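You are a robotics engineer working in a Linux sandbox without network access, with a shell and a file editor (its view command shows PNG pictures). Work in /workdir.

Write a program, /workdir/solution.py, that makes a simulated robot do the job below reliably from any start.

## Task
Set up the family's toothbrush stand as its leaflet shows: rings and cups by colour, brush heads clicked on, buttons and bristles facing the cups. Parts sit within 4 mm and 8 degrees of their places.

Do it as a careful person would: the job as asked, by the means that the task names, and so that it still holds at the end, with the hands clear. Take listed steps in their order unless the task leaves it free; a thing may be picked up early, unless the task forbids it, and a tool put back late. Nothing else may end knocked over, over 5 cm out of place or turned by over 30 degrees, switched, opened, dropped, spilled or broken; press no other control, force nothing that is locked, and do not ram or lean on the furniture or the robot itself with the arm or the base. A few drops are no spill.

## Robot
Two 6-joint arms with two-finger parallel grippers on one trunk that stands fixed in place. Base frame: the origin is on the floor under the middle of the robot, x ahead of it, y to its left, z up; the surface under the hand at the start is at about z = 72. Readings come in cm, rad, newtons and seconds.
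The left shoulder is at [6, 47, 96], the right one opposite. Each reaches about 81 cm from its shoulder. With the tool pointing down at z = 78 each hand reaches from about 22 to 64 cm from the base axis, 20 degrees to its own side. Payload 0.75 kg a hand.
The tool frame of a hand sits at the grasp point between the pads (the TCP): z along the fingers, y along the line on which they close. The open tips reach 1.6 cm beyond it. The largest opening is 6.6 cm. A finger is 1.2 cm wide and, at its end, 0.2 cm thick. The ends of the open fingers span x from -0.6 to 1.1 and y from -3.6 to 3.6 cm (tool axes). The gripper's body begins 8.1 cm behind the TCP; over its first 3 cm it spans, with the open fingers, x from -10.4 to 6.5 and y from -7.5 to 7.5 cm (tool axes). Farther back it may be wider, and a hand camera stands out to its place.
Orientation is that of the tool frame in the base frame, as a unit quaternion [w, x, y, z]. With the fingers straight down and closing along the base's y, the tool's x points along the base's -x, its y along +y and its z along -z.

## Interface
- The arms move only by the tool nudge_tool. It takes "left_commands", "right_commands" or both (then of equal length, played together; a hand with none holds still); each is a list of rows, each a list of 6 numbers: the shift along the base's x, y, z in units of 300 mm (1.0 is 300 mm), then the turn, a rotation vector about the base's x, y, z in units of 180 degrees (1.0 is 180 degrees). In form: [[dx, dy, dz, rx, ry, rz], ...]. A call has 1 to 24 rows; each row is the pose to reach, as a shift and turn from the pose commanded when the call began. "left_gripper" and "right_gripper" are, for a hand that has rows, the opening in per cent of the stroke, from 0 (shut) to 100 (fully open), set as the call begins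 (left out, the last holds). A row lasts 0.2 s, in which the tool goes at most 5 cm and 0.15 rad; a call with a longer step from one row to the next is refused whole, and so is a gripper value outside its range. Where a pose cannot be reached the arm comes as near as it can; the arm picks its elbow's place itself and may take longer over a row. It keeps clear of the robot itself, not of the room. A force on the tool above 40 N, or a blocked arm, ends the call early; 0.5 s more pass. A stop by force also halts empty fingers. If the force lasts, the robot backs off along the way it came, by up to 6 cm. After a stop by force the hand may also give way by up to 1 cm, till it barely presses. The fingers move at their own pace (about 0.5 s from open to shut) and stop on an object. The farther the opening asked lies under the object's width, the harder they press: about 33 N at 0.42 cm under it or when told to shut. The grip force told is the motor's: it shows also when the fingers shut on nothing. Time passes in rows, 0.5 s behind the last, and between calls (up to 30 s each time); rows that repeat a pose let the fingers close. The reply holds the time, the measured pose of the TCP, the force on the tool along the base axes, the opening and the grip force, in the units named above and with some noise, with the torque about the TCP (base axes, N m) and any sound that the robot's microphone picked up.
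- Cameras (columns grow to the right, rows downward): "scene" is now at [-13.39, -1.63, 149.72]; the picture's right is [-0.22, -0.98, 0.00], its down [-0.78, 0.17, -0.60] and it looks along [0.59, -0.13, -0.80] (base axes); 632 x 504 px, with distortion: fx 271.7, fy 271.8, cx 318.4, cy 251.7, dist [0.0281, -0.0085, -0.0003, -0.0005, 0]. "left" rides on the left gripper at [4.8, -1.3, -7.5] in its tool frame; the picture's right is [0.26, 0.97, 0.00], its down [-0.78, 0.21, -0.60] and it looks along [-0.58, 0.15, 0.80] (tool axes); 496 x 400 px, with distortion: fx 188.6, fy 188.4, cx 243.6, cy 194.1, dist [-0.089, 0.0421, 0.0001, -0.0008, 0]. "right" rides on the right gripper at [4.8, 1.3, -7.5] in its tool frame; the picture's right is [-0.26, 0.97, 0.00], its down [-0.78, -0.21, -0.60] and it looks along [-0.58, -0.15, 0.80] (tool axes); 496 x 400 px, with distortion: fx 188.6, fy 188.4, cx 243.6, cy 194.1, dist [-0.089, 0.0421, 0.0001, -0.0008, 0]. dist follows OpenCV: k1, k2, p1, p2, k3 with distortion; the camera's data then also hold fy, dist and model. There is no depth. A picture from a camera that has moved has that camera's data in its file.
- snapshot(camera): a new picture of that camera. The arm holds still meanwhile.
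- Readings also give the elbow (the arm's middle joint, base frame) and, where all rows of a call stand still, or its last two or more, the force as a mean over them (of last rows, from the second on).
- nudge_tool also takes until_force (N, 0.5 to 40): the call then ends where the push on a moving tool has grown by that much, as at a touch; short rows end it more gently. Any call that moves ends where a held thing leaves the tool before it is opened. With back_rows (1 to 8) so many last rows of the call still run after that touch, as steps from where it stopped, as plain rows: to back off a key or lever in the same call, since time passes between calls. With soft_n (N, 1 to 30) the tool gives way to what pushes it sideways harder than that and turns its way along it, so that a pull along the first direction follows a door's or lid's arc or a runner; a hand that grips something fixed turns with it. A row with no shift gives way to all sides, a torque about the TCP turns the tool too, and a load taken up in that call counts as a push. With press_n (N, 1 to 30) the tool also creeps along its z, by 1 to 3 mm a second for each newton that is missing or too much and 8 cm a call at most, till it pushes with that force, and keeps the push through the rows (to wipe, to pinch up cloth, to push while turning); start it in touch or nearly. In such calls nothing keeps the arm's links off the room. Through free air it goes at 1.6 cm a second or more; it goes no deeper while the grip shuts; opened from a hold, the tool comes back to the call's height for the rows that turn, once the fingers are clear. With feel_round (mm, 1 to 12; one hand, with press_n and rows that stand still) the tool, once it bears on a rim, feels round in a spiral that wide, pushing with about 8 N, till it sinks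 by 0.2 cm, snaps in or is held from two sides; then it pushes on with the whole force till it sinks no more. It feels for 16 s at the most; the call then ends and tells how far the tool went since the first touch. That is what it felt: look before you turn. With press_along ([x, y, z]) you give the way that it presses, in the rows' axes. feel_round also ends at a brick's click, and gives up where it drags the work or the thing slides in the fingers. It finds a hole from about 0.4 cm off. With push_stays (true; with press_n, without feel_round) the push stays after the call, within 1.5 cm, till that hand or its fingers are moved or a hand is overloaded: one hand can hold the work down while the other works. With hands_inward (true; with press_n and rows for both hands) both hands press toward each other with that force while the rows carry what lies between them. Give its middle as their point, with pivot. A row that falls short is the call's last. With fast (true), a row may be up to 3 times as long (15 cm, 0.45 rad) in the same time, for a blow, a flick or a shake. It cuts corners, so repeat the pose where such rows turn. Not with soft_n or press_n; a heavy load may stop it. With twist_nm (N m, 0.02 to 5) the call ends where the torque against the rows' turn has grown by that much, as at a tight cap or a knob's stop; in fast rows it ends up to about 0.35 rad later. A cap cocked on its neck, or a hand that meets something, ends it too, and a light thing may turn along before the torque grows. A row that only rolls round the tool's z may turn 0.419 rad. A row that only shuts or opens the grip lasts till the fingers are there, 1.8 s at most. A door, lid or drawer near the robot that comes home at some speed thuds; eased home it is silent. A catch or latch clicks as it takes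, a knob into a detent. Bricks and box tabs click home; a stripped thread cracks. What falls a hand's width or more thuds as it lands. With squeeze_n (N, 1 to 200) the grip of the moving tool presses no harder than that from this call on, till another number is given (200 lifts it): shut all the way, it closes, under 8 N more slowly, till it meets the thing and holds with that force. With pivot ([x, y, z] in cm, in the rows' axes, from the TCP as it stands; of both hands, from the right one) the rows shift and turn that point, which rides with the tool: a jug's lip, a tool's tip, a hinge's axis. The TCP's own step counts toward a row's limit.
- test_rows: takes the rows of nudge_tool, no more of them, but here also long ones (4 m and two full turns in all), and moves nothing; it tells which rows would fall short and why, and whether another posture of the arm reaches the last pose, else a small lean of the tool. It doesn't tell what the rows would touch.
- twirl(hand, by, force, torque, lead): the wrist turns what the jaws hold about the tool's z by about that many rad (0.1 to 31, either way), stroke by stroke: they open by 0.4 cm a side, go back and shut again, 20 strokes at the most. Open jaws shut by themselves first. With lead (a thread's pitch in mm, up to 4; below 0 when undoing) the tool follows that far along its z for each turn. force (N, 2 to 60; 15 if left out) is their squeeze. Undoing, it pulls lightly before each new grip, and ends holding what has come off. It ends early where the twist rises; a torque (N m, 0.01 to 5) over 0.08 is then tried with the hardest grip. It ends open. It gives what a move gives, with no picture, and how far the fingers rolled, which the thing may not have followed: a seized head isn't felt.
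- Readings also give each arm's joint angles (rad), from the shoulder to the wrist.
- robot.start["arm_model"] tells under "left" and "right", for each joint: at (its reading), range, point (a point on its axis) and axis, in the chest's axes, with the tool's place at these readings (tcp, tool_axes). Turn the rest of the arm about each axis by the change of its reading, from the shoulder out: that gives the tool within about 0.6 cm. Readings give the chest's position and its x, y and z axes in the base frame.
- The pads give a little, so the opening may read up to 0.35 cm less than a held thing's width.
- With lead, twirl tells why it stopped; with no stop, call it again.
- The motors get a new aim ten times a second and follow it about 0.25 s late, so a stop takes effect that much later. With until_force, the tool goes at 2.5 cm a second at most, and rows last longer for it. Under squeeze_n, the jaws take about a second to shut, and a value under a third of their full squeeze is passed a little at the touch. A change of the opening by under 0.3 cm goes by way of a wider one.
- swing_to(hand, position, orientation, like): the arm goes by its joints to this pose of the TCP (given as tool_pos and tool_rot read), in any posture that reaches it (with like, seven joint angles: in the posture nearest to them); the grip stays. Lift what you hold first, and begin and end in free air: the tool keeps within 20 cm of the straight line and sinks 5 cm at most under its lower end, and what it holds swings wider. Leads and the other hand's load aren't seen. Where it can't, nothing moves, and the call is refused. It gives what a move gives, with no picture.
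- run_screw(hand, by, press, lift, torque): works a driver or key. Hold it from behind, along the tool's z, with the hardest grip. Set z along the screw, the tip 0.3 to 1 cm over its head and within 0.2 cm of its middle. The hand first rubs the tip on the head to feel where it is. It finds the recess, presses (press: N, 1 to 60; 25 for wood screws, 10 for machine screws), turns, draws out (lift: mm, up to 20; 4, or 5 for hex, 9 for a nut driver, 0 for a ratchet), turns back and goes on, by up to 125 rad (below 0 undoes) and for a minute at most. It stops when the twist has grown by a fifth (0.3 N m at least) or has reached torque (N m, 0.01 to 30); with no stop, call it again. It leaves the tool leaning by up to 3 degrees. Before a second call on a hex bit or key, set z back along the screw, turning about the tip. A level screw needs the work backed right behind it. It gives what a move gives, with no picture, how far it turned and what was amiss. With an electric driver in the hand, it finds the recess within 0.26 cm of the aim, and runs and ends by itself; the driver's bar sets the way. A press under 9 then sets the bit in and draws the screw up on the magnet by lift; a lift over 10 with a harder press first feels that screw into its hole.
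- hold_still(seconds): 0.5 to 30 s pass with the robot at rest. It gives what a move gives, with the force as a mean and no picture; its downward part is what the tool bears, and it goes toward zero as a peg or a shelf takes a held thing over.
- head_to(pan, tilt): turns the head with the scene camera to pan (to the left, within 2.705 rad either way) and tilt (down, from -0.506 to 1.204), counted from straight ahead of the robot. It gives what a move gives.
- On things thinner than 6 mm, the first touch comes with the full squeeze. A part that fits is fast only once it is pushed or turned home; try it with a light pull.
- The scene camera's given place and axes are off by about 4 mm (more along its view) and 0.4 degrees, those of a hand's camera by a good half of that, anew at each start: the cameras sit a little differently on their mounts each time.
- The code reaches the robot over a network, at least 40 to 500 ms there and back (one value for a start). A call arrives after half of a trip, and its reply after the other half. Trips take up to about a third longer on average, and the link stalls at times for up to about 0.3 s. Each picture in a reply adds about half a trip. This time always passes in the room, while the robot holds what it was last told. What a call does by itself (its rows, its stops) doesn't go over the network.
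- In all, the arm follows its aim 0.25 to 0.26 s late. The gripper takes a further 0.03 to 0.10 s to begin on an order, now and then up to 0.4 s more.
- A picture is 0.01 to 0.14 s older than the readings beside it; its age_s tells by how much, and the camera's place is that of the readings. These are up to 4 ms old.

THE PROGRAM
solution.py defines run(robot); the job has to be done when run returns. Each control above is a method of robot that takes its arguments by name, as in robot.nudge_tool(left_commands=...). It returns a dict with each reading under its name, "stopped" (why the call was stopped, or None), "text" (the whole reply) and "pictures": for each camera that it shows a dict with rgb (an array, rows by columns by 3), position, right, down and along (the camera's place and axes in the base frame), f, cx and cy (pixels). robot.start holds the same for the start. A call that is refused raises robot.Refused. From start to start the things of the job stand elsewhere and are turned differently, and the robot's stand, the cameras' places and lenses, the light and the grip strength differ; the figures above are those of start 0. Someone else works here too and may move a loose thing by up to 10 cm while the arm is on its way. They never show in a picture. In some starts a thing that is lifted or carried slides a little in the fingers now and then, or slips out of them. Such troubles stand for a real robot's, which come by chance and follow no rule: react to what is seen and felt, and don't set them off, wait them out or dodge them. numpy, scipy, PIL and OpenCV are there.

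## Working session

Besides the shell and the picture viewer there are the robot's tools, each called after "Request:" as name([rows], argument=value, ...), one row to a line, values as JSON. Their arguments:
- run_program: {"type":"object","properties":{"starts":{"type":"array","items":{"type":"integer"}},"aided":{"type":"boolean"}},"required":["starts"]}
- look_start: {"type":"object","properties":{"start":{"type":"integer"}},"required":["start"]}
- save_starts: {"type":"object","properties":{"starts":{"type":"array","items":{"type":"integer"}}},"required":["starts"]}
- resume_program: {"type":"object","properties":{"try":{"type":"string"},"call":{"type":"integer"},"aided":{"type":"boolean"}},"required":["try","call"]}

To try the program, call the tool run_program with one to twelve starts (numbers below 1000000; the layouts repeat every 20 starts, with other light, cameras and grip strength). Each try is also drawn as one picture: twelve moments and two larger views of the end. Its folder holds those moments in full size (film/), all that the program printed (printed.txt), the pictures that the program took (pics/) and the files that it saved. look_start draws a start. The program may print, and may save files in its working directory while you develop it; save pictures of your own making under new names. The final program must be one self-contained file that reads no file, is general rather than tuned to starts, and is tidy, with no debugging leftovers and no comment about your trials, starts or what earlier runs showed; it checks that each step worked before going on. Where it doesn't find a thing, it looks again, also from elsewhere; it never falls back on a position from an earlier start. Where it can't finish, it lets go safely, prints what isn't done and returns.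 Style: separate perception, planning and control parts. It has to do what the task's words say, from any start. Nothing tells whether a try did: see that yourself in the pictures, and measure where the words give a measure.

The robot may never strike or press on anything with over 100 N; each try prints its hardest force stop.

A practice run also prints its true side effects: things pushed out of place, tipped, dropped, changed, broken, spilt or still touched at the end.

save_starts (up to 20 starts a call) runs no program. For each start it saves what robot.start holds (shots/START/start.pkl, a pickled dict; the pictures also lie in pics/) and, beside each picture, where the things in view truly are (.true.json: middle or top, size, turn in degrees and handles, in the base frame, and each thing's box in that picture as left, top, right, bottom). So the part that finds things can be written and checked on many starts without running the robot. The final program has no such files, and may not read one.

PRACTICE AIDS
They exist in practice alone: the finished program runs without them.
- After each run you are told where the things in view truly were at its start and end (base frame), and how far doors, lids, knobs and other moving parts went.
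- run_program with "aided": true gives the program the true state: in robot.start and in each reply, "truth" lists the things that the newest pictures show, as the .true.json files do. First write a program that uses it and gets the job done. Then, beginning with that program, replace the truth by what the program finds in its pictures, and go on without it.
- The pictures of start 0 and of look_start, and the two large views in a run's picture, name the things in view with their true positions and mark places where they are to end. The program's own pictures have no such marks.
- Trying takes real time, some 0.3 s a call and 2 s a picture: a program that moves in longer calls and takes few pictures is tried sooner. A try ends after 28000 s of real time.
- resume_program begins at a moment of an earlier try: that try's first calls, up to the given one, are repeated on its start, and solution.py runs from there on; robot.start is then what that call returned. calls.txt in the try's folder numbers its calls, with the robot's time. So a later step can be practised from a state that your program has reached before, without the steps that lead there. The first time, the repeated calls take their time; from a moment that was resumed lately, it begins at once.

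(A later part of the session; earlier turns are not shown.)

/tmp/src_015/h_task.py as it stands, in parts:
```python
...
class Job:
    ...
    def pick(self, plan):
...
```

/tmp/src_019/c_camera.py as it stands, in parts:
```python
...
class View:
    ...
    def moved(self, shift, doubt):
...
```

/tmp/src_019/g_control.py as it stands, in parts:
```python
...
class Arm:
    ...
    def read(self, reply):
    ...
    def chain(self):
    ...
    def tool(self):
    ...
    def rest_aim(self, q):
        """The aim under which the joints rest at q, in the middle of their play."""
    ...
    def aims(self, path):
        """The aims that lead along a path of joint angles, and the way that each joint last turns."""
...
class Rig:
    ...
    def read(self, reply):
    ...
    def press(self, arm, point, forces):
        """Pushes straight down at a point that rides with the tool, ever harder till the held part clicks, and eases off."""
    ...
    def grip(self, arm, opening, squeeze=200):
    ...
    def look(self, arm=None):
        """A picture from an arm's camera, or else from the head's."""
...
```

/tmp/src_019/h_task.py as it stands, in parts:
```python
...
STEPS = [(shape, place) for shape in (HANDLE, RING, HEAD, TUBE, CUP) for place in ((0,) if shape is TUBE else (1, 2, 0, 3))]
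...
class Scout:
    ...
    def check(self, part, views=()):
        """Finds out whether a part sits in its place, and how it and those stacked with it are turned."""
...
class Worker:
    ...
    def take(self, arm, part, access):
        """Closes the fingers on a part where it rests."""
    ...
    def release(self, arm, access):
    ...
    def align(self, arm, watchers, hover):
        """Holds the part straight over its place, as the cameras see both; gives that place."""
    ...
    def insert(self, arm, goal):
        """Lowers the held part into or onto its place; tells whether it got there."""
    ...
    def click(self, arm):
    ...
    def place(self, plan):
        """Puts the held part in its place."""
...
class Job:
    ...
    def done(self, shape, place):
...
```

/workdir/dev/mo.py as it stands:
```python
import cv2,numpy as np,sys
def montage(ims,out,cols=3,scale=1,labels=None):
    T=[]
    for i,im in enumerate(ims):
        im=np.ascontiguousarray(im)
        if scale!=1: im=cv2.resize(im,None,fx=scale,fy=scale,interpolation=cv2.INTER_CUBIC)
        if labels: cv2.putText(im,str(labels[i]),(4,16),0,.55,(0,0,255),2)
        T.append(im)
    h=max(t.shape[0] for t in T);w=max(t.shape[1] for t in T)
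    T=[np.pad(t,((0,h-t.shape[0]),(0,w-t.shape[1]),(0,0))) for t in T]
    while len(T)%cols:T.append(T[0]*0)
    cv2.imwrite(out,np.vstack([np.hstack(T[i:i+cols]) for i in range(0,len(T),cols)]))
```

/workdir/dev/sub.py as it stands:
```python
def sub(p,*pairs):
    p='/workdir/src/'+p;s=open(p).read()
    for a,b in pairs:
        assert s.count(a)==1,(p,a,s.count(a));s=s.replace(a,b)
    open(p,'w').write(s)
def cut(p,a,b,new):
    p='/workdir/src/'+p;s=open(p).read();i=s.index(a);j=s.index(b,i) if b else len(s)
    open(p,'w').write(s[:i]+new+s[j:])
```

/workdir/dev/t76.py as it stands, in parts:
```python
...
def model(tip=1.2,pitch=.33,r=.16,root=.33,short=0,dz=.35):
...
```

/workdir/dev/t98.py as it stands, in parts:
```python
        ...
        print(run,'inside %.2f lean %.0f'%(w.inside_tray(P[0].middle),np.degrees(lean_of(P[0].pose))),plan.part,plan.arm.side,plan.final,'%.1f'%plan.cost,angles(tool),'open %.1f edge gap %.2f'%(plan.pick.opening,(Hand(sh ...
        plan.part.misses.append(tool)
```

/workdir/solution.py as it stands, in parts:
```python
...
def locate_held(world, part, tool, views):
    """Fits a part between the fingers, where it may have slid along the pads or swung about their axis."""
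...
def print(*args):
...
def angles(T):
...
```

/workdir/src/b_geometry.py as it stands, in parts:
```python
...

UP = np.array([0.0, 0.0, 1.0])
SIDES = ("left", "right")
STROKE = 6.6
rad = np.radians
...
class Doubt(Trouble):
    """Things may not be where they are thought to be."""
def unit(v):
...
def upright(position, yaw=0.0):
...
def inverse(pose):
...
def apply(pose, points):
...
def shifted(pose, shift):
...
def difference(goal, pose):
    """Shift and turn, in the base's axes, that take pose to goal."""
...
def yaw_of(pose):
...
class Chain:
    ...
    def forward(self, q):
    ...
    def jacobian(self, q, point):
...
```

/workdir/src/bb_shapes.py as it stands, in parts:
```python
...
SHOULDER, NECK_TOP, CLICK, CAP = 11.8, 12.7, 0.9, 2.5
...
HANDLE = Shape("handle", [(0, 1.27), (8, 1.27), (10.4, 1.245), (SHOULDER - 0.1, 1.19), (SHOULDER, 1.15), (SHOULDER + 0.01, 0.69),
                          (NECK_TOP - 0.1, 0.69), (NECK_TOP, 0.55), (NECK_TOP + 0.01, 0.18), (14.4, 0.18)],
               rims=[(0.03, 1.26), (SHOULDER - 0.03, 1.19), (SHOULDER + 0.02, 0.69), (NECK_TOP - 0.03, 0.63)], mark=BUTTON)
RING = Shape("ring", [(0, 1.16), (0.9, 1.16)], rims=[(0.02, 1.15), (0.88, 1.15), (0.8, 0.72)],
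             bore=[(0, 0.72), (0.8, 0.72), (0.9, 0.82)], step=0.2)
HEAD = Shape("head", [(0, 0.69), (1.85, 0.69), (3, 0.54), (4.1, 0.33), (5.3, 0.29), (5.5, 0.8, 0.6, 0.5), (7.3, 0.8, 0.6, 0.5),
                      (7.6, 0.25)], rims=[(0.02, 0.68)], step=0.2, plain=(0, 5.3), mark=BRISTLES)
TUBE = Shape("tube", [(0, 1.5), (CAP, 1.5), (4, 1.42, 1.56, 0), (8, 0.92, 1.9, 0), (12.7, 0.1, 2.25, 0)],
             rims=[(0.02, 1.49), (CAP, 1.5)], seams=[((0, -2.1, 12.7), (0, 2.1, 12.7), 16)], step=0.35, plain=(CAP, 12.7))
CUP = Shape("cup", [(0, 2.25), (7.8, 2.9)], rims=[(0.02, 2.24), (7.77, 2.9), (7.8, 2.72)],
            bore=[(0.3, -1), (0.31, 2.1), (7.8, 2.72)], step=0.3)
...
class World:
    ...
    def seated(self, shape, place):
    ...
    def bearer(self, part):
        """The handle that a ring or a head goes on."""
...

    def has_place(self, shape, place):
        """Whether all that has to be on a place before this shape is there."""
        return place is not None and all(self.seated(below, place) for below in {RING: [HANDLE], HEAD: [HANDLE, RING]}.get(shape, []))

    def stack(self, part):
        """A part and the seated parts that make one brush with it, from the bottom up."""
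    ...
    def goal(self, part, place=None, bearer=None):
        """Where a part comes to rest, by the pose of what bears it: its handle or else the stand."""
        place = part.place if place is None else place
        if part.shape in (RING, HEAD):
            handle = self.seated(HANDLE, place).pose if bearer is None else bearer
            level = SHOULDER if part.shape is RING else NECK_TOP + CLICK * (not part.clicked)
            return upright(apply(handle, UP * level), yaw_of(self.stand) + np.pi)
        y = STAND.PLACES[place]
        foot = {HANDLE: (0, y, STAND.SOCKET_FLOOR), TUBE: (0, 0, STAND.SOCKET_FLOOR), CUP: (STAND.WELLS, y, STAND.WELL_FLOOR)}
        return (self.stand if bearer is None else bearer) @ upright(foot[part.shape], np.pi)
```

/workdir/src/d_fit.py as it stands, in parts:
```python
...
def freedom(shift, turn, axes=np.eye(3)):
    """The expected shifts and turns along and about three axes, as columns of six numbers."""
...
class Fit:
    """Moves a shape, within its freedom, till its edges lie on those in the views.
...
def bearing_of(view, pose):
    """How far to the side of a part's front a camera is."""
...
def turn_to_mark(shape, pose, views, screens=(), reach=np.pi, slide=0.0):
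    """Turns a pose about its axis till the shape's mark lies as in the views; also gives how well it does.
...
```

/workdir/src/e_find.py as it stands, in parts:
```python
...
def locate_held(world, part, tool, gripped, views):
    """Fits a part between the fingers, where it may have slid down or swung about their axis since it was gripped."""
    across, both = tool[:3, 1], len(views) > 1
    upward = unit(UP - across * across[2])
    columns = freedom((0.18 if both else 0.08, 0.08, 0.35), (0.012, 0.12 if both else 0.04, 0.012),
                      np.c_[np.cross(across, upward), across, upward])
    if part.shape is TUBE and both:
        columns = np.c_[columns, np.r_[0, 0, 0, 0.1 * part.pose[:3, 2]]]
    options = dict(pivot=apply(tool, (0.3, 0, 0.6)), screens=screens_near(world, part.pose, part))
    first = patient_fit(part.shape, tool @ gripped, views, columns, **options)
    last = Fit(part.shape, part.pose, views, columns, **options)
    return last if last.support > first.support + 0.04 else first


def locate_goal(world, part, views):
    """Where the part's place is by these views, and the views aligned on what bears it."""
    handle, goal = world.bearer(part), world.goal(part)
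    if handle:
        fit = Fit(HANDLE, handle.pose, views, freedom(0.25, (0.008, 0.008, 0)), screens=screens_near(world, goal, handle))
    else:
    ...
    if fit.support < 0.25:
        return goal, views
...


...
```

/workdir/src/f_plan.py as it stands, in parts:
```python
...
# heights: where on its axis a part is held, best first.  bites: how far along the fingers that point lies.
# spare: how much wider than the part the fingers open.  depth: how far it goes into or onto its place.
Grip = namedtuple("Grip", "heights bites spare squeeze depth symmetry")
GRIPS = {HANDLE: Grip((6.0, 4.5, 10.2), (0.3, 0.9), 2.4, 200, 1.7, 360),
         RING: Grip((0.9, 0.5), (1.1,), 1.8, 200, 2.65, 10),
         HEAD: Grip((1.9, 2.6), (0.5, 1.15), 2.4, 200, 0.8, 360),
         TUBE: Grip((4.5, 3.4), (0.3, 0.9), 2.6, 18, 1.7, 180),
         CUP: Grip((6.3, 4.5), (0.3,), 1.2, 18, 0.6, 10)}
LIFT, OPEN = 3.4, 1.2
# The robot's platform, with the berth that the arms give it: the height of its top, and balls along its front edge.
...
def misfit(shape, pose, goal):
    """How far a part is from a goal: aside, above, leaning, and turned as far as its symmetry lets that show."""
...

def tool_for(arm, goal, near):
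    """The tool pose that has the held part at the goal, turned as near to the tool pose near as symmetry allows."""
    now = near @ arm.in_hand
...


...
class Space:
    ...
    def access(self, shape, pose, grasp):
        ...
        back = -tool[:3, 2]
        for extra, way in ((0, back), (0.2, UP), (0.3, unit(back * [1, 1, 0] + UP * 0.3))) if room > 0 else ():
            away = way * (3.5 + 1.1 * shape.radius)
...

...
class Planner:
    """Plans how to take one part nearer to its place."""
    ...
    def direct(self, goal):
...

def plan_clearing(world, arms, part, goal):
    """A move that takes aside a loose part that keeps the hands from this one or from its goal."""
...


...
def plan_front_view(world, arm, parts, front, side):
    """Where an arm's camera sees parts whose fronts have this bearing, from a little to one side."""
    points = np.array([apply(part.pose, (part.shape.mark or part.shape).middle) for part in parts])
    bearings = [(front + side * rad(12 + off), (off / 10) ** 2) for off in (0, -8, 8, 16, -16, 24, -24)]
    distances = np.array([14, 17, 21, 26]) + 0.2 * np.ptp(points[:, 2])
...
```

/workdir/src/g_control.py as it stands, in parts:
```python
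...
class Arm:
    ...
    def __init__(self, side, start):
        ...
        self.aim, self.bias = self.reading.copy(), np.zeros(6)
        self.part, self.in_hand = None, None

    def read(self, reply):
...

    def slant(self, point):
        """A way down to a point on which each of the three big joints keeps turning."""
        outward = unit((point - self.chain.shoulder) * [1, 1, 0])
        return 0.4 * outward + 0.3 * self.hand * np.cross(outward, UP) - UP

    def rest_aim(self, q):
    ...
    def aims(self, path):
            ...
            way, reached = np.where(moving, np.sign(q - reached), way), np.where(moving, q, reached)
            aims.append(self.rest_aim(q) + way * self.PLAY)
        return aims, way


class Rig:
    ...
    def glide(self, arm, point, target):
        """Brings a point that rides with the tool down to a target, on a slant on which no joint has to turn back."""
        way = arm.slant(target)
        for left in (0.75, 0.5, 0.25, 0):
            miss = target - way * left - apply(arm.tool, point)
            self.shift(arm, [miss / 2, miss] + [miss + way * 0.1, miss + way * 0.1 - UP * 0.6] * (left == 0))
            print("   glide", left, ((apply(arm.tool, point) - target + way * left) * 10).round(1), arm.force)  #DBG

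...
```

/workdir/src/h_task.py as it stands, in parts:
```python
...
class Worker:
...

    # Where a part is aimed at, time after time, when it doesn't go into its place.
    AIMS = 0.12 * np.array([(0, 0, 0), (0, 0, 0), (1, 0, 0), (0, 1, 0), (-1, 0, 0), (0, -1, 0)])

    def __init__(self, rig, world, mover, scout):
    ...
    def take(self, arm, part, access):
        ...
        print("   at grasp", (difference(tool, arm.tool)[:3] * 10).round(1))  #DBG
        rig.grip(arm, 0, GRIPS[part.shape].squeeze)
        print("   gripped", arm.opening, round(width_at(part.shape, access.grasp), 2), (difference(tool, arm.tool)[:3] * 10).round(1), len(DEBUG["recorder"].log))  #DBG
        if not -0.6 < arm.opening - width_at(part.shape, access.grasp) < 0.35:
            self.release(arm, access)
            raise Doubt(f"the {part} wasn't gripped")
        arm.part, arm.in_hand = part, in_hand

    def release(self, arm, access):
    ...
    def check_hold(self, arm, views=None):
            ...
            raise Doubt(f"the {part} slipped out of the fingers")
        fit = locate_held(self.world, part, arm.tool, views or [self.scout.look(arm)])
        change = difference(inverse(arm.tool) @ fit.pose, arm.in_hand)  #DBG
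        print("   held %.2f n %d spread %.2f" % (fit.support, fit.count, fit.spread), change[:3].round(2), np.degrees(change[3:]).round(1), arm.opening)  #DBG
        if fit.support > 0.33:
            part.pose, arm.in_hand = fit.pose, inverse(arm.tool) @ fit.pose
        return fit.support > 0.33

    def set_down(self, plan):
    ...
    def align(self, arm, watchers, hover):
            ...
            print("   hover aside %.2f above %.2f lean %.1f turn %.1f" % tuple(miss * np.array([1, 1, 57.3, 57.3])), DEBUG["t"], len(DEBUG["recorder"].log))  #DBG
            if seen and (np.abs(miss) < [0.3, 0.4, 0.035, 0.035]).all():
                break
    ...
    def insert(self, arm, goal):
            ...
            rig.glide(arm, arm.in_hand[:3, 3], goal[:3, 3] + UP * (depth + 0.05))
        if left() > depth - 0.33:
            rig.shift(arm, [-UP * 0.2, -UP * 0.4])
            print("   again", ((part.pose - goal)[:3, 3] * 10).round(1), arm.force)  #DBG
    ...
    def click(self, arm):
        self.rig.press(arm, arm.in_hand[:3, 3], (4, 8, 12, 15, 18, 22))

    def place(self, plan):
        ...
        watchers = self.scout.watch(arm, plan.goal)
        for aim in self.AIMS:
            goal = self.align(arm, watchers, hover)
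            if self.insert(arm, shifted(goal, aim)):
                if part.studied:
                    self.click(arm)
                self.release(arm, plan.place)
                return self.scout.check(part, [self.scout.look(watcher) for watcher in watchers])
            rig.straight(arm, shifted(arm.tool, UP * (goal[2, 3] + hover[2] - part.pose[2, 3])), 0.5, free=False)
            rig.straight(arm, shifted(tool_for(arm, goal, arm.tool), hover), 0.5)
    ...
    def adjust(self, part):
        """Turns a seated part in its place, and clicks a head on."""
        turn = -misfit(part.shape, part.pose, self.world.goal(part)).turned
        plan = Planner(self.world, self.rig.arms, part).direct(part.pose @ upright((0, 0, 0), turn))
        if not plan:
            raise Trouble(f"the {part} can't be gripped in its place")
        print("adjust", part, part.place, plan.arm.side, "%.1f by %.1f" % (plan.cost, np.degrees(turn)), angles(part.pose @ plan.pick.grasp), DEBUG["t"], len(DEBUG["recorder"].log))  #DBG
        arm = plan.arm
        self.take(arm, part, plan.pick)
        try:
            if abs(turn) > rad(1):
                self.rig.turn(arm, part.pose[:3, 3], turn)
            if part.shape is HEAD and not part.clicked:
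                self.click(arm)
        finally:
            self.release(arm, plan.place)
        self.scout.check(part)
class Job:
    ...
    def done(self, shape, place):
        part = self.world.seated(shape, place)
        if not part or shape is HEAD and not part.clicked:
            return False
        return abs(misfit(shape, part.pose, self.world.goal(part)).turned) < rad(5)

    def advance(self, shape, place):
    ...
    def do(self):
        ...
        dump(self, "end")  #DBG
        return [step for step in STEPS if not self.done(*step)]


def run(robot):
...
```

```bash
cd /workdir && python3 - <<'E'
exec(open('/workdir/dev/sub.py').read())
sub('g_control.py',
("self.part, self.in_hand = None, None\n","self.part = self.in_hand = self.gripped = None\n"),
('''    def slant(self, point):
        """A way down to a point on which each of the three big joints keeps turning."""
        outward = unit((point - self.chain.shoulder) * [1, 1, 0])
        return 0.4 * outward + 0.3 * self.hand * np.cross(outward, UP) - UP
''','''    def outward(self, point):
        return unit((point - self.chain.shoulder) * [1, 1, 0])

    def slant(self, point):
        """A way down to a point on which each of the three big joints keeps turning."""
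        return 0.4 * self.outward(point) + 0.3 * self.hand * np.cross(self.outward(point), UP) - UP
'''),
('''            aims.append(self.rest_aim(q) + way * self.PLAY)
        return aims, way
''','''            aims.append(np.clip(self.rest_aim(q) + way * self.PLAY, *(self.model.limits + [0.003, -0.003]).T))
        return aims, way

    def shift_for(self, point, move):
        """The shift of the aim that makes a point riding with the tool move so, for all the big joints' play."""
        lead, play = self.aim - self.rest_aim(self.joints), self.PLAY * [1, 1, 1, 0, 0, 0]
        lead[3:] = 0
        per_shift = np.linalg.inv(self.model.jacobian(self.aim, self.model.forward(self.aim)[:3, 3]))[:, :3]
        per_turn, shift = self.chain.jacobian(self.joints, apply(self.tool, point))[:3], np.array(move)
        for _ in range(12):
            pull = lead + per_shift @ shift
            shift += 0.7 * (move - per_turn @ (pull - np.clip(pull, np.minimum(-play, lead), np.maximum(play, lead))))
        return shift
'''),
('''        way = arm.slant(target)
        for left in (0.75, 0.5, 0.25, 0):
            miss = target - way * left - apply(arm.tool, point)
            self.shift(arm, [miss / 2, miss] + [miss + way * 0.1, miss + way * 0.1 - UP * 0.6] * (left == 0))
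''','''        way, target = arm.slant(target), target - 0.06 * arm.outward(target)
        for left in (0.8, 0.55, 0.3, 0):
            miss = target - way * left - apply(arm.tool, point)
            moves = [miss / 2, miss] + [miss - UP * 0.1, miss - UP * 0.7] * (left == 0)
            self.shift(arm, [arm.shift_for(point, move) for move in moves])
'''))
sub('bb_shapes.py',
('''            level = SHOULDER if part.shape is RING else NECK_TOP + CLICK * (not part.clicked)
            return upright(apply(handle, UP * level), yaw_of(self.stand) + np.pi)
''','''            if part.shape is HEAD and not part.clicked:
                return upright(apply(handle, UP * (NECK_TOP + CLICK)), yaw_of(handle))
            return upright(apply(handle, UP * (SHOULDER if part.shape is RING else NECK_TOP)), yaw_of(self.stand) + np.pi)
'''),
('''        """Where a part comes to rest, by the pose of what bears it: its handle or else the stand."""''',
'''        """Where a part comes to rest, by the pose of what bears it: its handle or else the stand.

        A head that has yet to click on is lined up with its handle, for from then on they turn as one.
        """'''))
sub('e_find.py',
('''(0.012, 0.12 if both else 0.04, 0.012),''','''(0.012, 0.12 if both and part.shape is not HEAD else 0.04, 0.012),'''),
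('''def locate_goal(world, part, views):''','''def roll_of_held(pose, view):
    """By how much a held head is turned about its axis from this pose, as the hand's own camera sees it; None if it can't."""
    if abs(bearing_of(view, pose)) > rad(38):
        return None
    view = view.moved(np.zeros(3), 0.001)
    view.blocked, view.screens = np.zeros_like(view.blocked), []
    fit = Fit(HEAD, pose, [view], freedom((0.02, 0.08, 0.02), (0.015, 0.005, 0.015), view.tool[:3, :3]), pivot=apply(pose, UP * 1.5))
    turned, merit = turn_to_mark(HEAD, fit.pose, [view], reach=rad(20), slide=0.32)
    return yaw_of(inverse(fit.pose) @ turned) if merit > 0.7 else None


def locate_goal(world, part, views):'''))
sub('f_plan.py',
('''    """Where an arm's camera sees parts whose fronts have this bearing, from a little to one side."""''',
'''    """Where an arm's camera sees parts whose fronts have this bearing: from a little to one side, a tube from half-way."""'''),
('''    bearings = [(front + side * rad(12 + off), (off / 10) ** 2) for off in (0, -8, 8, 16, -16, 24, -24)]''',
'''    aside = 40 if parts[0].shape is TUBE else 12
    bearings = [(front + side * rad(aside + off), (off / 10) ** 2) for off in (0, -8, 8, 16, -16, 24, -24)]'''),
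('''def tool_for(arm, goal, near):''','''def turn_wanted(world, part):
    """By how much a seated part, together with what is fixed to it, should be turned; 0 if it stands well enough."""
    fixed = [part, world.bearer(part)] if part.clicked else [part]
    turns = np.array([-misfit(each.shape, each.pose, world.goal(each)).turned for each in fixed])
    return 0.0 if np.abs(turns).max() < rad(5.5 if part.clicked else 4) or abs(turns.mean()) < rad(1.5) else turns.mean()


def tool_for(arm, goal, near):'''))
E
grep -n "copy.copy(self)" src/c_camera.py; sed -n 1,30p dev/held.py; cat dev/lib.py | head -80
```

```text
64:        view = copy.copy(self)
exec(open('/workdir/dev/lib.py').read())
import builtins
H=pickle.load(open('/tmp/held.pkl','rb'));_arms={}
def arms_of(run):
    if run not in _arms:
        st,eyes=pickle.load(open('/tmp/st_%s.pkl'%run,'rb'));st['pictures']={k:Lazy(p) for k,p in st['pictures'].items()}
        arms={s:Arm(s,st) for s in SIDES}
        for a,(e,g) in zip(arms.values(),eyes):a.eye.correct(e);a.eye.gain=g
        _arms[run]=arms
    return _arms[run]
def views_of(o,s):
    arms=arms_of(o['run']);V=[]
    for cam,p,state in s['shots']:
        for k,(q,op) in state.items():arms[k].reading,arms[k].opening=q,op
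        v=View(Lazy(p),arms[cam].eye,*state[cam]);v.screens=arms['left' if cam=='right' else 'right'].screens(True);V.append(v)
    arms[o['side']].reading=V[0].joints
    for v in V[1:]:v.doubt=.25
    return arms[o['side']],V
def true_of(s,kind,near):
    T=[t for t in s['truth'] if shape_of(t['name']).kind==kind and np.linalg.norm(np.array(t['centre'])-near)<2]
    return T[0] if T else None
def quiet(f,*a,**k):
    global print
    print=lambda *a:None
    try:return f(*a,**k)
    finally:print=builtins.print
import glob,pickle,sys,time
sys.path.insert(0,'/workdir/dev')
for _f in sorted(glob.glob('/workdir/src/*.py')): exec(compile(open(_f).read(),_f,'exec'))
from mo import montage
DEBUG={}
np.set_printoptions(precision=3,suppress=True,linewidth=170)
def setup(st):
    chest=make_pose(st['chest position'],np.array(st['chest axes']).T)
    chains={s:Chain(st['arm_model'][s],chest) for s in SIDES}
    eyes={s:Eye(st['pictures'][s],chains[s],chains[s].forward(np.array(st['arm_model'][s]['at'])[Chain.JOINTS])) for s in SIDES}
    eyes['scene']=Eye(st['pictures']['scene'])
    return chains,eyes
def old_views(path,eyes=None):
    L=pickle.load(open(path+'/log.pkl','rb'));V=[]
    for k,s,p,R,r in L:
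        if k=='start':
            st=r;last=r;off=p
            if eyes is None: chains,eyes=setup(st)
        if k=='go':last=r
        if k=='snap':
            v=View(r['pictures'][s],eyes[s],None if s=='scene' else np.array(last[s+'_joint angles'])[Chain.JOINTS],last.get(s+'_opening'));v.side=s;V.append(v)
    for s in SIDES:
        W=[v for v in V if v.side==s]
        m=np.percentile([v.rgb.max(2) for v in W],70,axis=0)<85
        for v in W:v.blocked=m
    return st,off,eyes,V
def ortho(v,c,w,h,ppc=60,normal=None):
    """picture resampled on the vertical plane through c facing the camera; returns BGR with cm ticks"""
    c=np.array(c,float);d=v.position-c;d[2]=0;d=unit(d) if normal is None else np.array(normal,float);s=np.cross(UP,d)
    xs=(np.arange(int(w*ppc))-w*ppc/2)/ppc;zs=-(np.arange(int(h*ppc))-h*ppc/2)/ppc
    P=c+xs[None,:,None]*s+zs[:,None,None]*UP
    uv=v.project(P).astype(np.float32);im=cv2.remap(v.rgb[...,::-1].copy(),uv[...,0],uv[...,1],cv2.INTER_CUBIC)
    for z in np.arange(np.ceil((c[2]-h/2)*2),(c[2]+h/2)*2)/2:
        y=int(round((c[2]+h/2-z)*ppc));cv2.line(im,(0,y),(12,y),(0,0,255))
        if z==int(z):cv2.putText(im,'%d'%z,(14,y+4),0,.4,(0,0,255))
    for x in np.arange(-int(w),int(w)+1)/2:
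        u=int(round((x+w/2)*ppc));cv2.line(im,(u,im.shape[0]-(16 if x==0 else 8)),(u,im.shape[0]),(0,0,255))
    return im
def plan(v,c,w,h,ppc=30):
    c=np.array(c,float);ys=-(np.arange(int(w*ppc))-w*ppc/2)/ppc;xs=-(np.arange(int(h*ppc))-h*ppc/2)/ppc
    P=c+ys[None,:,None]*np.array([0,1,0])+xs[:,None,None]*np.array([1,0,0])
    uv=v.project(P).astype(np.float32);im=cv2.remap(v.rgb[...,::-1].copy(),uv[...,0],uv[...,1],cv2.INTER_CUBIC)
    k=1 if w<20 else 2 if w<50 else 5
    for x in np.arange(np.ceil((c[0]-h/2)/k),(c[0]+h/2)/k)*k:
        y=int(round((c[0]+h/2-x)*ppc));cv2.line(im,(0,y),(12,y),(0,0,255));cv2.putText(im,'%d'%x,(14,y+4),0,.4,(0,0,255))
    for x in np.arange(np.ceil((c[1]-w/2)/k),(c[1]+w/2)/k)*k:
        u=int(round((c[1]+w/2-x)*ppc));cv2.line(im,(u,0),(u,10),(0,0,255));cv2.putText(im,'%d'%x,(u-6,22),0,.4,(0,0,255))
    return im
import json
def truth(n):
    f=glob.glob(f'/workdir/shots/{n%20}/pics/*scene*.true.json')[0]
    return json.load(open(f))['things']
def shape_of(name):
    return HANDLE if 'handle' in name else RING if 'ring' in name else CUP if 'cup' in name else TUBE if 'tube' in name else HEAD
def true_pose(t):
    s=shape_of(t['name']);return upright(np.array(t['centre'])-s.middle,rad(t['yaw']-90))
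def overlay(v,items,centre=None,half=None,size=300,margin=1.25):
    """items: (shape,pose); crop around the first"""
    pts=[]
    for s,p in items:
        P,_=s.edges(apply(inverse(p),v.position));pts.append(v.project(apply(p,P)))
    if centre is None:
        q=np.clip(pts[0],0,[v.rgb.shape[1],v.rgb.shape[0]]);centre=(q.min(0)+q.max(0))/2;half=max(10,(q.max(0)-q.min(0)).max()/2*margin)
    k=size/2/half
    M=np.array([[k,0,size/2-k*centre[0]],[0,k,size/2-k*centre[1]]])
    im=cv2.warpAffine(v.rgb[...,::-1].copy(),M,(size,size),flags=cv2.INTER_CUBIC)
    for j,P in enumerate(pts):
        for u in P@M[:,:2].T+M[:,2]:
            if np.abs(u).max()<5000: cv2.circle(im,tuple(np.rint(u*16).astype(int)),12,[(0,0,255),(0,255,0),(255,0,255)][j%3],-1,cv2.LINE_AA,4)
    return im
def plot(series,out,W=1500,H=170):
    ims=[]
    for name,ys in series:
        im=np.full((H,W,3),255,np.uint8);lo=min(y.min() for y in ys);hi=max(y.max() for y in ys)
        for y,c in zip(ys,[(0,0,255),(255,0,0),(0,160,0),(0,0,0)]):
            P=np.c_[np.linspace(5,W-5,len(y)),H-5-(y-lo)/(hi-lo)*(H-10)].astype(np.int32);cv2.polylines(im,[P],False,c,1,cv2.LINE_AA)
            for p in P:cv2.circle(im,tuple(p),2,c,-1)
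        cv2.putText(im,'%s %.1f..%.1f'%(name,lo,hi),(5,15),0,.5,(0,0,0));im[-1]=0;ims.append(im)
    cv2.imwrite(out,np.vstack(ims))
def load(path):
```

```bash
cd /workdir && python3 - <<'E'
exec(open('/workdir/dev/sub.py').read())
sub('f_plan.py',
('''# spare: how much wider than the part the fingers open.  depth: how far it goes into or onto its place.
Grip = namedtuple("Grip", "heights bites spare squeeze depth symmetry")
GRIPS = {HANDLE: Grip((6.0, 4.5, 10.2), (0.3, 0.9), 2.4, 200, 1.7, 360),
         RING: Grip((0.9, 0.5), (1.1,), 1.8, 200, 2.65, 10),
         HEAD: Grip((1.9, 2.6), (0.5, 1.15), 2.4, 200, 0.8, 360),
         TUBE: Grip((4.5, 3.4), (0.3, 0.9), 2.6, 18, 1.7, 180),
         CUP: Grip((6.3, 4.5), (0.3,), 1.2, 18, 0.6, 10)}''',
'''# spare: how much wider than the part the fingers open.  depth: how far it goes into or onto its place.
# leeway: how far to the side of its place it still finds its way in.
Grip = namedtuple("Grip", "heights bites spare squeeze depth leeway symmetry")
GRIPS = {HANDLE: Grip((6.0, 4.5, 10.2), (0.3, 0.9), 2.4, 200, 1.7, 0.12, 360),
         RING: Grip((0.9, 0.5), (1.1,), 1.8, 200, 2.65, 0.22, 10),
         HEAD: Grip((1.9, 2.6), (0.5, 1.15), 2.4, 200, 0.8, 0.22, 360),
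         TUBE: Grip((4.5, 3.4), (0.3, 0.9), 2.6, 18, 1.7, 0.12, 180),
         CUP: Grip((6.3, 4.5), (0.3,), 1.2, 18, 0.6, 0.15, 10)}'''),
('''def turn_wanted(world, part):
    """By how much a seated part, together with what is fixed to it, should be turned; 0 if it stands well enough."""
    fixed = [part, world.bearer(part)] if part.clicked else [part]
    turns = np.array([-misfit(each.shape, each.pose, world.goal(each)).turned for each in fixed])
    return 0.0 if np.abs(turns).max() < rad(5.5 if part.clicked else 4) or abs(turns.mean()) < rad(1.5) else turns.mean()
''','''def turns_due(world, part):
    """The turns that a seated part, and what is fixed to it, lack."""
    return np.array([-misfit(each.shape, each.pose, world.goal(each)).turned for each in world.fixed(part)])


def turn_wanted(world, part):
    """By how much a seated part, together with what is fixed to it, should be turned; 0 if it stands as well as need be."""
    turns = turns_due(world, part)
    return 0.0 if np.abs(turns).max() < rad(5.5 if part.clicked else 4) or abs(turns.mean()) < rad(1.5) else turns.mean()
'''),
('''def plan_clearing(''','''def plan_turn(world, arms, part, turn):
    """How to turn a seated part in its place, by itself or else by what is fixed to it; None if neither can be gripped."""
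    plans = (Planner(world, arms, each).direct(each.pose @ upright((0, 0, 0), turn)) for each in world.fixed(part))
    return next(filter(None, plans), None)


def plan_clearing('''))
sub('bb_shapes.py',
('''    def has_place(self, shape, place):''','''    def fixed(self, part):
        """A part and what turns with it."""
        return [part, self.bearer(part)] if part.clicked else [part]

    def has_place(self, shape, place):'''))
sub('h_task.py',
('''    # Where a part is aimed at, time after time, when it doesn't go into its place.
    AIMS = 0.12 * np.array([(0, 0, 0), (0, 0, 0), (1, 0, 0), (0, 1, 0), (-1, 0, 0), (0, -1, 0)])
''','''    # When a part doesn't go into its place: by how many leeways it is aimed farther along the hand's line of sight.
    HUNT = (0, 0, 1, -1, 2, -2)
'''),
('''        rig.grip(arm, 0, GRIPS[part.shape].squeeze)
        print("   gripped"''','''        if np.linalg.norm(difference(tool, arm.tool)[:3]) < 0.4:
            rig.grip(arm, 0, GRIPS[part.shape].squeeze)
        print("   gripped"'''),
('''            self.release(arm, access)
            raise Doubt(f"the {part} wasn't gripped")
        arm.part, arm.in_hand = part, in_hand
''','''            part.misses.append(tool)
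            self.release(arm, access)
            raise Doubt(f"the {part} wasn't gripped")
        arm.part, arm.in_hand, arm.gripped = part, in_hand, in_hand
'''),
('''        fit = locate_held(self.world, part, arm.tool, views or [self.scout.look(arm)])
''','''        views = views or [self.scout.look(arm)]
        fit = locate_held(self.world, part, arm.tool, arm.gripped, views)
'''),
('''        if fit.support > 0.33:
            part.pose, arm.in_hand = fit.pose, inverse(arm.tool) @ fit.pose
        return fit.support > 0.33
''','''        if fit.support < 0.33:
            return False
        part.pose = fit.pose
        if part.shape is HEAD and (roll := roll_of_held(fit.pose, views[0])) is not None:
            print("   roll %.1f" % np.degrees(roll))  #DBG
            turn = upright((0, 0, 0), 0.45 * roll)
            part.pose, part.studied, arm.gripped = fit.pose @ turn, True, arm.gripped @ turn
        arm.in_hand = inverse(arm.tool) @ part.pose
        return True
'''),
("[0.3, 0.4, 0.035, 0.035]","[0.3, 0.4, 0.05, 0.035]"),
('''        if left() > depth - 0.33:
            rig.shift(arm,''','''        if left() > depth - 0.33 and misfit(part.shape, part.pose, goal).aside < 0.3:
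            rig.shift(arm,'''),
('''        self.rig.press(arm, arm.in_hand[:3, 3], (4, 8, 12, 15, 18, 22))
''','''        self.rig.press(arm, arm.in_hand[:3, 3], (4, 8, 12, 15, 17))
        return arm.part.clicked
'''),
('''        for aim in self.AIMS:
            goal = self.align(arm, watchers, hover)
            if self.insert(arm, shifted(goal, aim)):
                if part.studied:
                    self.click(arm)
                self.release(arm, plan.place)
                return self.scout.check(part, [self.scout.look(watcher) for watcher in watchers])
''','''        ahead, drift = unit((plan.goal - arm.tool @ arm.eye.seat)[:3, 3] * LEVEL), np.zeros(3)
        for leeways in self.HUNT:
            goal = self.align(arm, watchers, hover)
            aim = shifted(goal, ahead * leeways * GRIPS[part.shape].leeway)
            if self.insert(arm, shifted(aim, -drift)) and (not part.studied or self.click(arm)):
                self.release(arm, plan.place)
                return self.scout.check(part, [self.scout.look(watcher) for watcher in watchers])
            drift = np.clip(drift + 0.4 * (part.pose - aim)[:3, 3] * LEVEL, -0.15, 0.15)
'''),
('''        turn = -misfit(part.shape, part.pose, self.world.goal(part)).turned
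        plan = Planner(self.world, self.rig.arms, part).direct(part.pose @ upright((0, 0, 0), turn))
''','''        turn = turn_wanted(self.world, part)
        plan = plan_turn(self.world, self.rig.arms, part, turn)
'''),
('''print("adjust", part, part.place, plan.arm.side, "%.1f by %.1f" % (plan.cost, np.degrees(turn)), angles(part.pose @ plan.pick.grasp)''','''print("adjust", plan.part, part.place, plan.arm.side, "%.1f by %.1f" % (plan.cost, np.degrees(turn)), angles(plan.part.pose @ plan.pick.grasp)'''),
('''        self.take(arm, part, plan.pick)
        try:
            if abs(turn) > rad(1):
''','''        self.take(arm, plan.part, plan.pick)
        try:
            if turn:
'''),
('''        part = self.world.seated(shape, place)
        if not part or shape is HEAD and not part.clicked:
            return False
        return abs(misfit(shape, part.pose, self.world.goal(part)).turned) < rad(5)
''','''        """Whether nothing is left to do about a step.  Once a head is clicked on, turning the brush falls to its step."""
        part = self.world.seated(shape, place)
        if not part or shape is HEAD and not part.clicked:
            return False
        return shape is HANDLE and self.world.stack(part)[-1].clicked or not turn_wanted(self.world, part)
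'''),
('''        return [step for step in STEPS if not self.done(*step)]
''','''        return [step for step in STEPS
                if not self.done(*step) or np.abs(turns_due(self.world, self.world.seated(*step))).max() > rad(8)]
'''))
sub('b_geometry.py',('UP = np.array([0.0, 0.0, 1.0])\n','UP, LEVEL = np.array([0.0, 0.0, 1.0]), np.array([1.0, 1.0, 0.0])\n'))
E
sed -i 's/\* \[1, 1, 0\])/* LEVEL)/; s/back \* \[1, 1, 0\] + UP/back * LEVEL + UP/' src/f_plan.py src/g_control.py; grep -n "LEVEL" src/*.py | cut -c1-170; python3 build.py dev && python3 -m pyflakes solution.py 2>/dev/null | head; grep -n -B6 -A3 "has moved\|isn't where it was" runs/019_start{4,5}/log.txt | cut -c1-200 | head -90
```

```text
src/b_geometry.py:6:UP, LEVEL = np.array([0.0, 0.0, 1.0]), np.array([1.0, 1.0, 0.0])
src/f_plan.py:165:        for extra, way in ((0, back), (0.2, UP), (0.3, unit(back * LEVEL + UP * 0.3))) if room > 0 else ():
src/f_plan.py:178:        inward = unit((self.chain.shoulder - tool[:3, 3]) * LEVEL)
src/g_control.py:50:        return unit((point - self.chain.shoulder) * LEVEL)
src/h_task.py:316:        ahead, drift = unit((plan.goal - arm.tool @ arm.eye.seat)[:3, 3] * LEVEL), np.zeros(3)
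src/h_task.py:323:            drift = np.clip(drift + 0.4 * (part.pose - aim)[:3, 3] * LEVEL, -0.15, 0.15)
2482 lines
runs/019_start4/log.txt-465-   held 0.76 n 36 spread 0.12 [-0.18 -0.04  0.45] [-0.3 -1.5  0.1] 1.28
runs/019_start4/log.txt-466-   held 0.67 n 35 spread 0.13 [ 0.11  0.03 -0.29] [ 0.4 -1.2 -0.2] 1.28
runs/019_start4/log.txt-467-   staged 0.57 [ 0.01 -0.35 -0.04] 1569.8 891
runs/019_start4/log.txt-468-   study 0.49 mark 0.77 views 2 [-0.19  0.15 -0.03] yaw 160.5 -> 46.9 1593.9 901
runs/019_start4/log.txt-469-head 3 right final 1.9 h-53 t35 h80 t35 1593.9 901
runs/019_start4/log.txt-470-   seen 0.28 n 64 [0.07 0.1  0.  ] lean 0.2 1606.7 910
runs/019_start4/log.txt:471:Setback: the head isn't where it was.
runs/019_start4/log.txt-472-   at 1606.7 910
runs/019_start4/log.txt-473-  cand blue cup 0.34 sup 0.41 mark 0.00 n 1206 lean 1 [ 42.  -27.3  73.1]
runs/019_start4/log.txt-474-  cand blue cup 0.23 sup 0.13 mark 0.00 n 1110 lean 0 [ 79.6 -47.7  72.1]
--
runs/019_start4/log.txt-705-   goal fit 0.54 n 175 spread 0.15 [-0.28  0.06  0.11] [array([-0.  ,  0.01,  0.  ]), array([-0.16, -0.02,  0.06])]
runs/019_start4/log.txt-706-   seat green ring 0.53 mark 0.00 n 132 fronts 2 aside 0.10 above -0.02 lean 7.5 turn 0.0 2942.6 1544
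runs/019_start4/log.txt-707-   goal fit 0.54 n 175 spread 0.15 [-0.29  0.07  0.11] [array([-0.  ,  0.01,  0.  ]), array([-0.16, -0.02,  0.06])]
runs/019_start4/log.txt-708-   seat head 0.59 mark 0.83 n 100 fronts 2 aside 0.02 above -0.13 lean 0.4 turn -6.8 2942.6 1544
runs/019_start4/log.txt-709-adjust head 2 right 1.0 by 6.8 h14 t42 2942.6 1544
runs/019_start4/log.txt-710-   seen 0.55 n 63 [-0.5   0.04 -0.07] lean 0.6 2962.7 1555
runs/019_start4/log.txt:711:Setback: the head has moved.
runs/019_start4/log.txt-712-   at 2962.7 1555
runs/019_start4/log.txt-713-Traceback (most recent call last):
runs/019_start4/log.txt-714-  File "solution.py", line 2218, in attempt
--
runs/019_start4/log.txt-721-    self.take(arm, part, plan.pick)
runs/019_start4/log.txt-722-    ~~~~~~~~~^^^^^^^^^^^^^^^^^^^^^^
runs/019_start4/log.txt-723-  File "solution.py", line 2044, in take
runs/019_start4/log.txt-724-    self.approach(arm, part, access)
runs/019_start4/log.txt-725-    ~~~~~~~~~~~~~^^^^^^^^^^^^^^^^^^^
runs/019_start4/log.txt-726-  File "solution.py", line 2039, in approach
runs/019_start4/log.txt:727:    raise Trouble(f"the {part} has moved")
runs/019_start4/log.txt:728:<run_path>.Trouble: the head has moved
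runs/019_start4/log.txt-729-
runs/019_start4/log.txt-730-During handling of the above exception, another exception occurred:
runs/019_start4/log.txt-731-
--
runs/019_start5/log.txt-315-   seat handle 0.56 mark 0.91 n 463 fronts 2 aside 0.10 above -0.05 lean 0.7 turn 2.6 1213.8 677
runs/019_start5/log.txt-316-   goal fit 0.54 n 471 spread 0.11 [-0.13  0.15  0.06] [array([-0.01, -0.  ,  0.03]), array([ 0.09,  0.02, -0.06]), array([-0.08,  0.01, -0.04]), array([-0.07,  0.05,  0.11
runs/019_start5/log.txt-317-   seat yellow ring 0.61 mark 0.00 n 297 fronts 2 aside 0.04 above -0.06 lean 1.1 turn 0.0 1213.8 677
runs/019_start5/log.txt-318-   study 0.51 mark 0.87 views 2 [-0.01 -0.03  0.01] yaw 155.7 -> 150.5 1231.2 683
runs/019_start5/log.txt-319-head 1 right final 2.7 h20 t50 h50 t50 1231.2 683
runs/019_start5/log.txt-320-   seen 0.32 n 64 [-0.16  0.07 -0.05] lean 0.4 1252.9 695
runs/019_start5/log.txt:321:Setback: the head isn't where it was.
runs/019_start5/log.txt-322-   at 1252.9 695
runs/019_start5/log.txt-323-   study 0.52 mark 0.84 views 2 [ 0.04 -0.03  0.02] yaw 156.7 -> 150.4 1341.1 743
runs/019_start5/log.txt-324-head 1 right final 2.7 h20 t50 h50 t50 1341.1 743
```

```bash
cd /workdir && python3 - <<'E'
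import re,glob,numpy as np
R=[]
for f in sorted(glob.glob('runs/01[6-9]_start*/log.txt')):
    L=open(f).read().split('\n');last=''
    for i,l in enumerate(L):
        if not l.startswith(' '): last=l
        if l.startswith('   seen'):
            R.append((float(l.split()[1]),f[5:17],last[:40],l[8:60],L[i+1][:50]))
R.sort()
for r in R[:24]:print(*r[1:])
print(len(R))
E
```

```text
017_start0/l adjust handle 1 left 11.3 by -18.6 h-66  0.17 n 98 [-0.42 -0.03  0.06] lean 0.8 458.1 232 Setback: the handle isn't where it was.
019_start4/l head 3 right final 1.9 h-53 t35 h80 t35  0.28 n 64 [0.07 0.1  0.  ] lean 0.2 1606.7 910 Setback: the head isn't where it was.
017_start1/l pink ring 1 left final 10.9 h-179 t3 h10 0.32 n 74 [ 0.09 -0.18 -0.12] lean 5.0 1507.6 901 Setback: the pink ring isn't where it was.
019_start5/l head 1 right final 2.7 h20 t50 h50 t50 1 0.32 n 64 [-0.16  0.07 -0.05] lean 0.4 1252.9 695 Setback: the head isn't where it was.
019_start5/l head 1 right final 2.7 h20 t50 h50 t50 1 0.35 n 64 [-0.31  0.07 -0.07] lean 0.2 1363.0 755    at grasp [ 0.5 -0.8 -0. ]
019_start11/ head 0 left final 0.6 h-130 t25 h-99 t25 0.37 n 64 [-0.05 -0.03  0.01] lean 0.5 1482.2 793    at grasp [-0.9  0.4 -0.2]
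019_start8/l head 2 left final 6.7 h6 t50 h-40 t50 12 0.39 n 65 [-0.22 -0.07 -0.03] lean 0.4 1226.5 607    at grasp [ 0.1  1.  -2.4]
019_start19/ handle 1 left final 2.0 h34 t49 h10 t50  0.40 n 158 [-0.03  0.13  0.  ] lean 0.2 117.1 50    at grasp [ 0.5 -1.1  0.7]
019_start5/l head 2 right final 1.1 h8 t42 h-10 t42 1 0.40 n 64 [-0.06  0.01 -0.02] lean 0.2 1465.2 811    at grasp [0.2 0.7 0. ]
019_start11/ head 2 left final 0.6 h17 t35 h-29 t35 1 0.41 n 64 [ 0.07  0.05 -0.02] lean 0.2 1374.8 739    at grasp [-0.9  1.  -0.5]
019_start8/l head 1 left final 0.8 h-2 t42 h-20 t42 1 0.42 n 64 [-0.04 -0.03 -0.02] lean 0.4 1101.7 551    at grasp [ 1.3 -0.7 -0.4]
019_start2/l head 3 right final 3.5 h-30 t42 h-20 t42 0.44 n 63 [-0.06 -0.03 -0.01] lean 0.1 1220.5 662    at grasp [-0.3 -1.4 -1.3]
019_start4/l handle 2 right final 3.4 h-23 t42 h20 t4 0.45 n 185 [-0.03  0.09  0.1 ] lean 0.3 174.4 98    at grasp [-0.6 -0.1 -1.2]
019_start2/l handle 2 right final 2.8 h-30 t50 h10 t5 0.46 n 159 [-0.01 -0.04  0.  ] lean 0.3 179.5 96    at grasp [ 0.  -0.1  0.1]
019_start4/l head 2 right final 3.1 h31 t42 h60 t42 1 0.46 n 64 [-0.17  0.07 -0.04] lean 0.5 1330.4 766    at grasp [0.1 0.4 0. ]
019_start4/l orange tube 0 right staged 9.7 h-15 t25  0.46 n 125 [ 0.21 -0.08  0.01] lean 0.6 2406.1 1274    at grasp [-0.6 -0.7 -2.2]
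019_start5/l pink cup 1 right final 2.7 h60 t35 h20 t 0.46 n 183 [-0.15 -0.06 -0.1 ] lean 1.1 2185.6 1186    at grasp [ 1.5  0.5 -0.8]
019_start4/l blue cup 0 right staged 0.8 h140 t33 h10 0.47 n 184 [-0.03 -0.16  0.01] lean 0.6 2759.9 1451    at grasp [1.4 0.6 0.7]
019_start8/l head 0 left final 2.0 h-31 t35 h-20 t35  0.47 n 61 [-0.01 -0.   -0.  ] lean 0.1 1337.4 660    at grasp [ 0.5  0.7 -0. ]
019_start19/ handle 0 left final 2.2 h-80 t35 h-60 t3 0.48 n 178 [-0.09  0.17  0.02] lean 1.2 400.2 174    at grasp [-1.5  0.6 -0.9]
019_start19/ head 0 left final 0.5 h-100 t25 h-70 t25 0.48 n 64 [-0.06  0.02  0.02] lean 0.2 1492.5 656    at grasp [-1.2  1.2 -0.4]
019_start4/l orange tube 0 right staged 9.5 h161 t25  0.48 n 123 [ 0.05 -0.12  0.01] lean 0.3 2263.2 1207    at grasp [-1.   0.4 -0. ]
019_start8/l handle 0 left final 1.6 h-70 t35 h-50 t3 0.48 n 177 [-0.08  0.21 -0.08] lean 0.3 351.9 163    at grasp [-1.5  1.2  0. ]
019_start8/l head 0 left final 0.9 h-2 t42 h10 t42 16 0.48 n 64 [-0.06  0.03 -0.03] lean 0.1 1618.8 792    at grasp [ 0.9  0.6 -1.3]
219
```

```bash
cd /workdir && sed -n 80,140p dev/lib.py && cat dev/t30.py | head -30
```

```text
def load(path):
    L=pickle.load(open(path+'/log.pkl','rb'))
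    for name,args,r in L:
        if isinstance(r,dict) and 'pictures' in r:
            r['pictures']={k:Lazy(p) for k,p in r['pictures'].items()}
    return L
class Lazy(dict):
    def __getitem__(s,k):
        v=dict.__getitem__(s,k);return cv2.imdecode(v,1) if k=='rgb' else v
def new_views(path,upto=None):
    L=load(path);st=L[0][2];chains,eyes=setup(st);V=[];last=st
    for name,args,r in L[1:upto]:
        if not isinstance(r,dict):continue
        if name=='snapshot':
            s=args['camera']
            v=View(r['pictures'][s],eyes[s],None if s=='scene' else np.array(last[s+'_joint angles'])[Chain.JOINTS],last.get(s+'_opening'));v.side=s;V.append(v)
        else:last=r
    return st,eyes,V
def calibrated(path,upto=None):
    L=load(path);st=L[0][2];arms={s:Arm(s,st) for s in SIDES};head=Eye(st['pictures']['scene']);V=[]
    for name,args,r in L[1:upto]:
        if not isinstance(r,dict):continue
        if name=='snapshot':
            s=args['camera'];p=r['pictures'][s]
            v=View(p,head) if s=='scene' else View(p,arms[s].eye,arms[s].reading,arms[s].opening);v.side=s;V.append(v)
        else:
            for a in arms.values():a.read(r)
    import os
    eyes=[arms['left'].eye,arms['right'].eye,head]
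    if os.path.exists(path+'/cal.npy'):
        e=np.load(path+'/cal.npy')
        for eye,x in zip(eyes,np.split(e,[15,30])):eye.correct(x)
        for v in V:v.update()
    else:
        c=Calibration(eyes)
        for v in V[:19]:c.add(v)
        c.solve();np.save(path+'/cal.npy',np.concatenate([e.errors for e in eyes]))
        for v in V:v.update()
    return st,arms,V
def compare(w,n):
    out=[]
    for t in truth(n):
        c=np.array(t['centre']);sh=shape_of(t['name'])
        P=[p for p in w.known() if p.shape is sh and (p.colour=='pale' or p.colour in t['name'])]
        if not P:out.append('%s MISSING'%t['name']);continue
        def mid(p):
            q=p.cloud;return (q.min(0)+q.max(0))/2 if sh is HEAD else p.middle
        p=min(P,key=lambda p:np.linalg.norm(mid(p)-c));e=(mid(p)-c)*10
        yaw=np.degrees(wrap(yaw_of(p.pose)-rad(t['yaw']-90)))
        if sh is TUBE:yaw=(yaw+90)%180-90
        out.append('%s%s(%.0f %.0f %.0f%s%s)'%(sh.kind[:2],p.colour[0].upper() if p.colour!='pale' else '',*e,' y%.0f'%yaw if sh in(HANDLE,HEAD,TUBE) else '',' L%.0f'%np.degrees(lean_of(p.pose)) if lean_of(p.pose)>.05 else ''))
    return ' '.join(out)
def top_map(w,k=6):
    im=np.full((70*k,115*k,3),255,np.uint8);f=lambda P:np.c_[(56-P[:,1])*k,(85-P[:,0])*k].astype(int)
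    cv2.polylines(im,[f(apply(w.tray,np.array([[1,1,0],[1,-1,0],[-1,-1,0],[-1,1,0]])*np.r_[w.tray_size,0]))],True,(0,0,0))
    C=w.clutter[np.argsort(w.clutter[:,2])]
    for u,z in zip(f(C),C[:,2]):cv2.circle(im,tuple(u),2,tuple(map(int,cv2.applyColorMap(np.uint8([[np.clip((z-72)*11,0,255)]]),cv2.COLORMAP_JET)[0,0])),-1)
    for u in f(apply(w.stand,STAND.creases[0])):im[u[1],u[0]]=0
    for p in w.known():
        for u in f(p.cloud):cv2.circle(im,tuple(u),1,dict(blue=(255,0,0),pink=(200,100,255),green=(0,170,0),yellow=(0,200,220),orange=(0,120,255),pale=(120,120,120))[p.colour],-1)
    return im
exec(open('/workdir/dev/lib.py').read())
st=pickle.load(open('shots/0/start.pkl','rb'));arms=[Arm(s,st) for s in SIDES]
def true_world(n):
    w=World();T=truth(n);off=np.array([t['centre'] for t in T if 'handle' in t['name']]).mean(0)-[54.75,.875,80.1];off[2]=0
    w.stand=upright(np.array([57.2,.9,75.2])+off);w.tray=w.stand@make_pose((-12.7,0,-2.3));w.tray_size=np.array([16.3,28.4])
    T=T+[dict(name='brush head',centre=np.array([38.4,-9.8,76.7])+off,yaw=-100)]
    for t in T:
        sh=shape_of(t['name']);p=next((p for p in w.parts if p.shape is sh and p.pose is None and (p.colour=='pale' or p.colour in t['name'])),None)
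        if p is None:continue
        p.pose=true_pose(t)
        if p.pose[2,3]<71.5:p.pose=shifted(resting(sh,rotation(UP*rad({11:-125,13:-84,14:0}[n]))@rotation([0,np.pi/2,0])),np.r_[t['centre'][:2],72])
        if sh is HANDLE:w.clutter=np.vstack([w.clutter,circle(p.pose[:3,3]+UP*.9,1.7,14)[0]])
    w.clutter=np.vstack([w.clutter,circle(np.array([33,-24.7,73.8])+off,1.9,14)[0],[[66+.2*z,y,72+z]+off for z in range(22) for y in range(-14,16)]])
    return w
def ang(T):
    z=T[:3,2];return 'h%.0f t%.0f%s'%(np.degrees(np.arctan2(-T[0,1],T[1,1])),np.degrees(np.arccos(-z[2])),'F' if T[2,0]>.05 else '')
if __name__=='__main__':
  for a in arms:
    for sh in SURVEY_SHIFTS:
        bad=[(i,round(float(a.chain.strain(a.stance(*np.array(p)+np.r_[sh,0,0,0]))),1)) for i,p in enumerate(SURVEY) if not a.chain.strain(a.stance(*np.array(p)+np.r_[sh,0,0,0]))<3]
        if bad and a is arms[0] and sys.argv[1]=='0':print(sh,bad)
  for n in map(int,sys.argv[1:]):
    w=true_world(n);out=[];t0=time.time()
    for shape,place in STEPS:
        for leg in range(4):
            P=candidates(w,shape,place);goal=w.goal(P[0],place);tr=plan_step(w,arms,P,goal)
            if not tr:out.append('%s%d NONE'%(shape.kind,place));P[0].pose=goal;P[0].seated=True;w.assign(P[0],place);break
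            out.append('%s%d%s%s%.0f'%(shape.kind[:2] if tr.part.shape is shape else '['+str(tr.part)+']',place,tr.arm.side[0],'' if tr.final else '*',tr.cost))
            tr.part.pose=tr.goal
            if tr.part in P:w.assign(tr.part,place)
```

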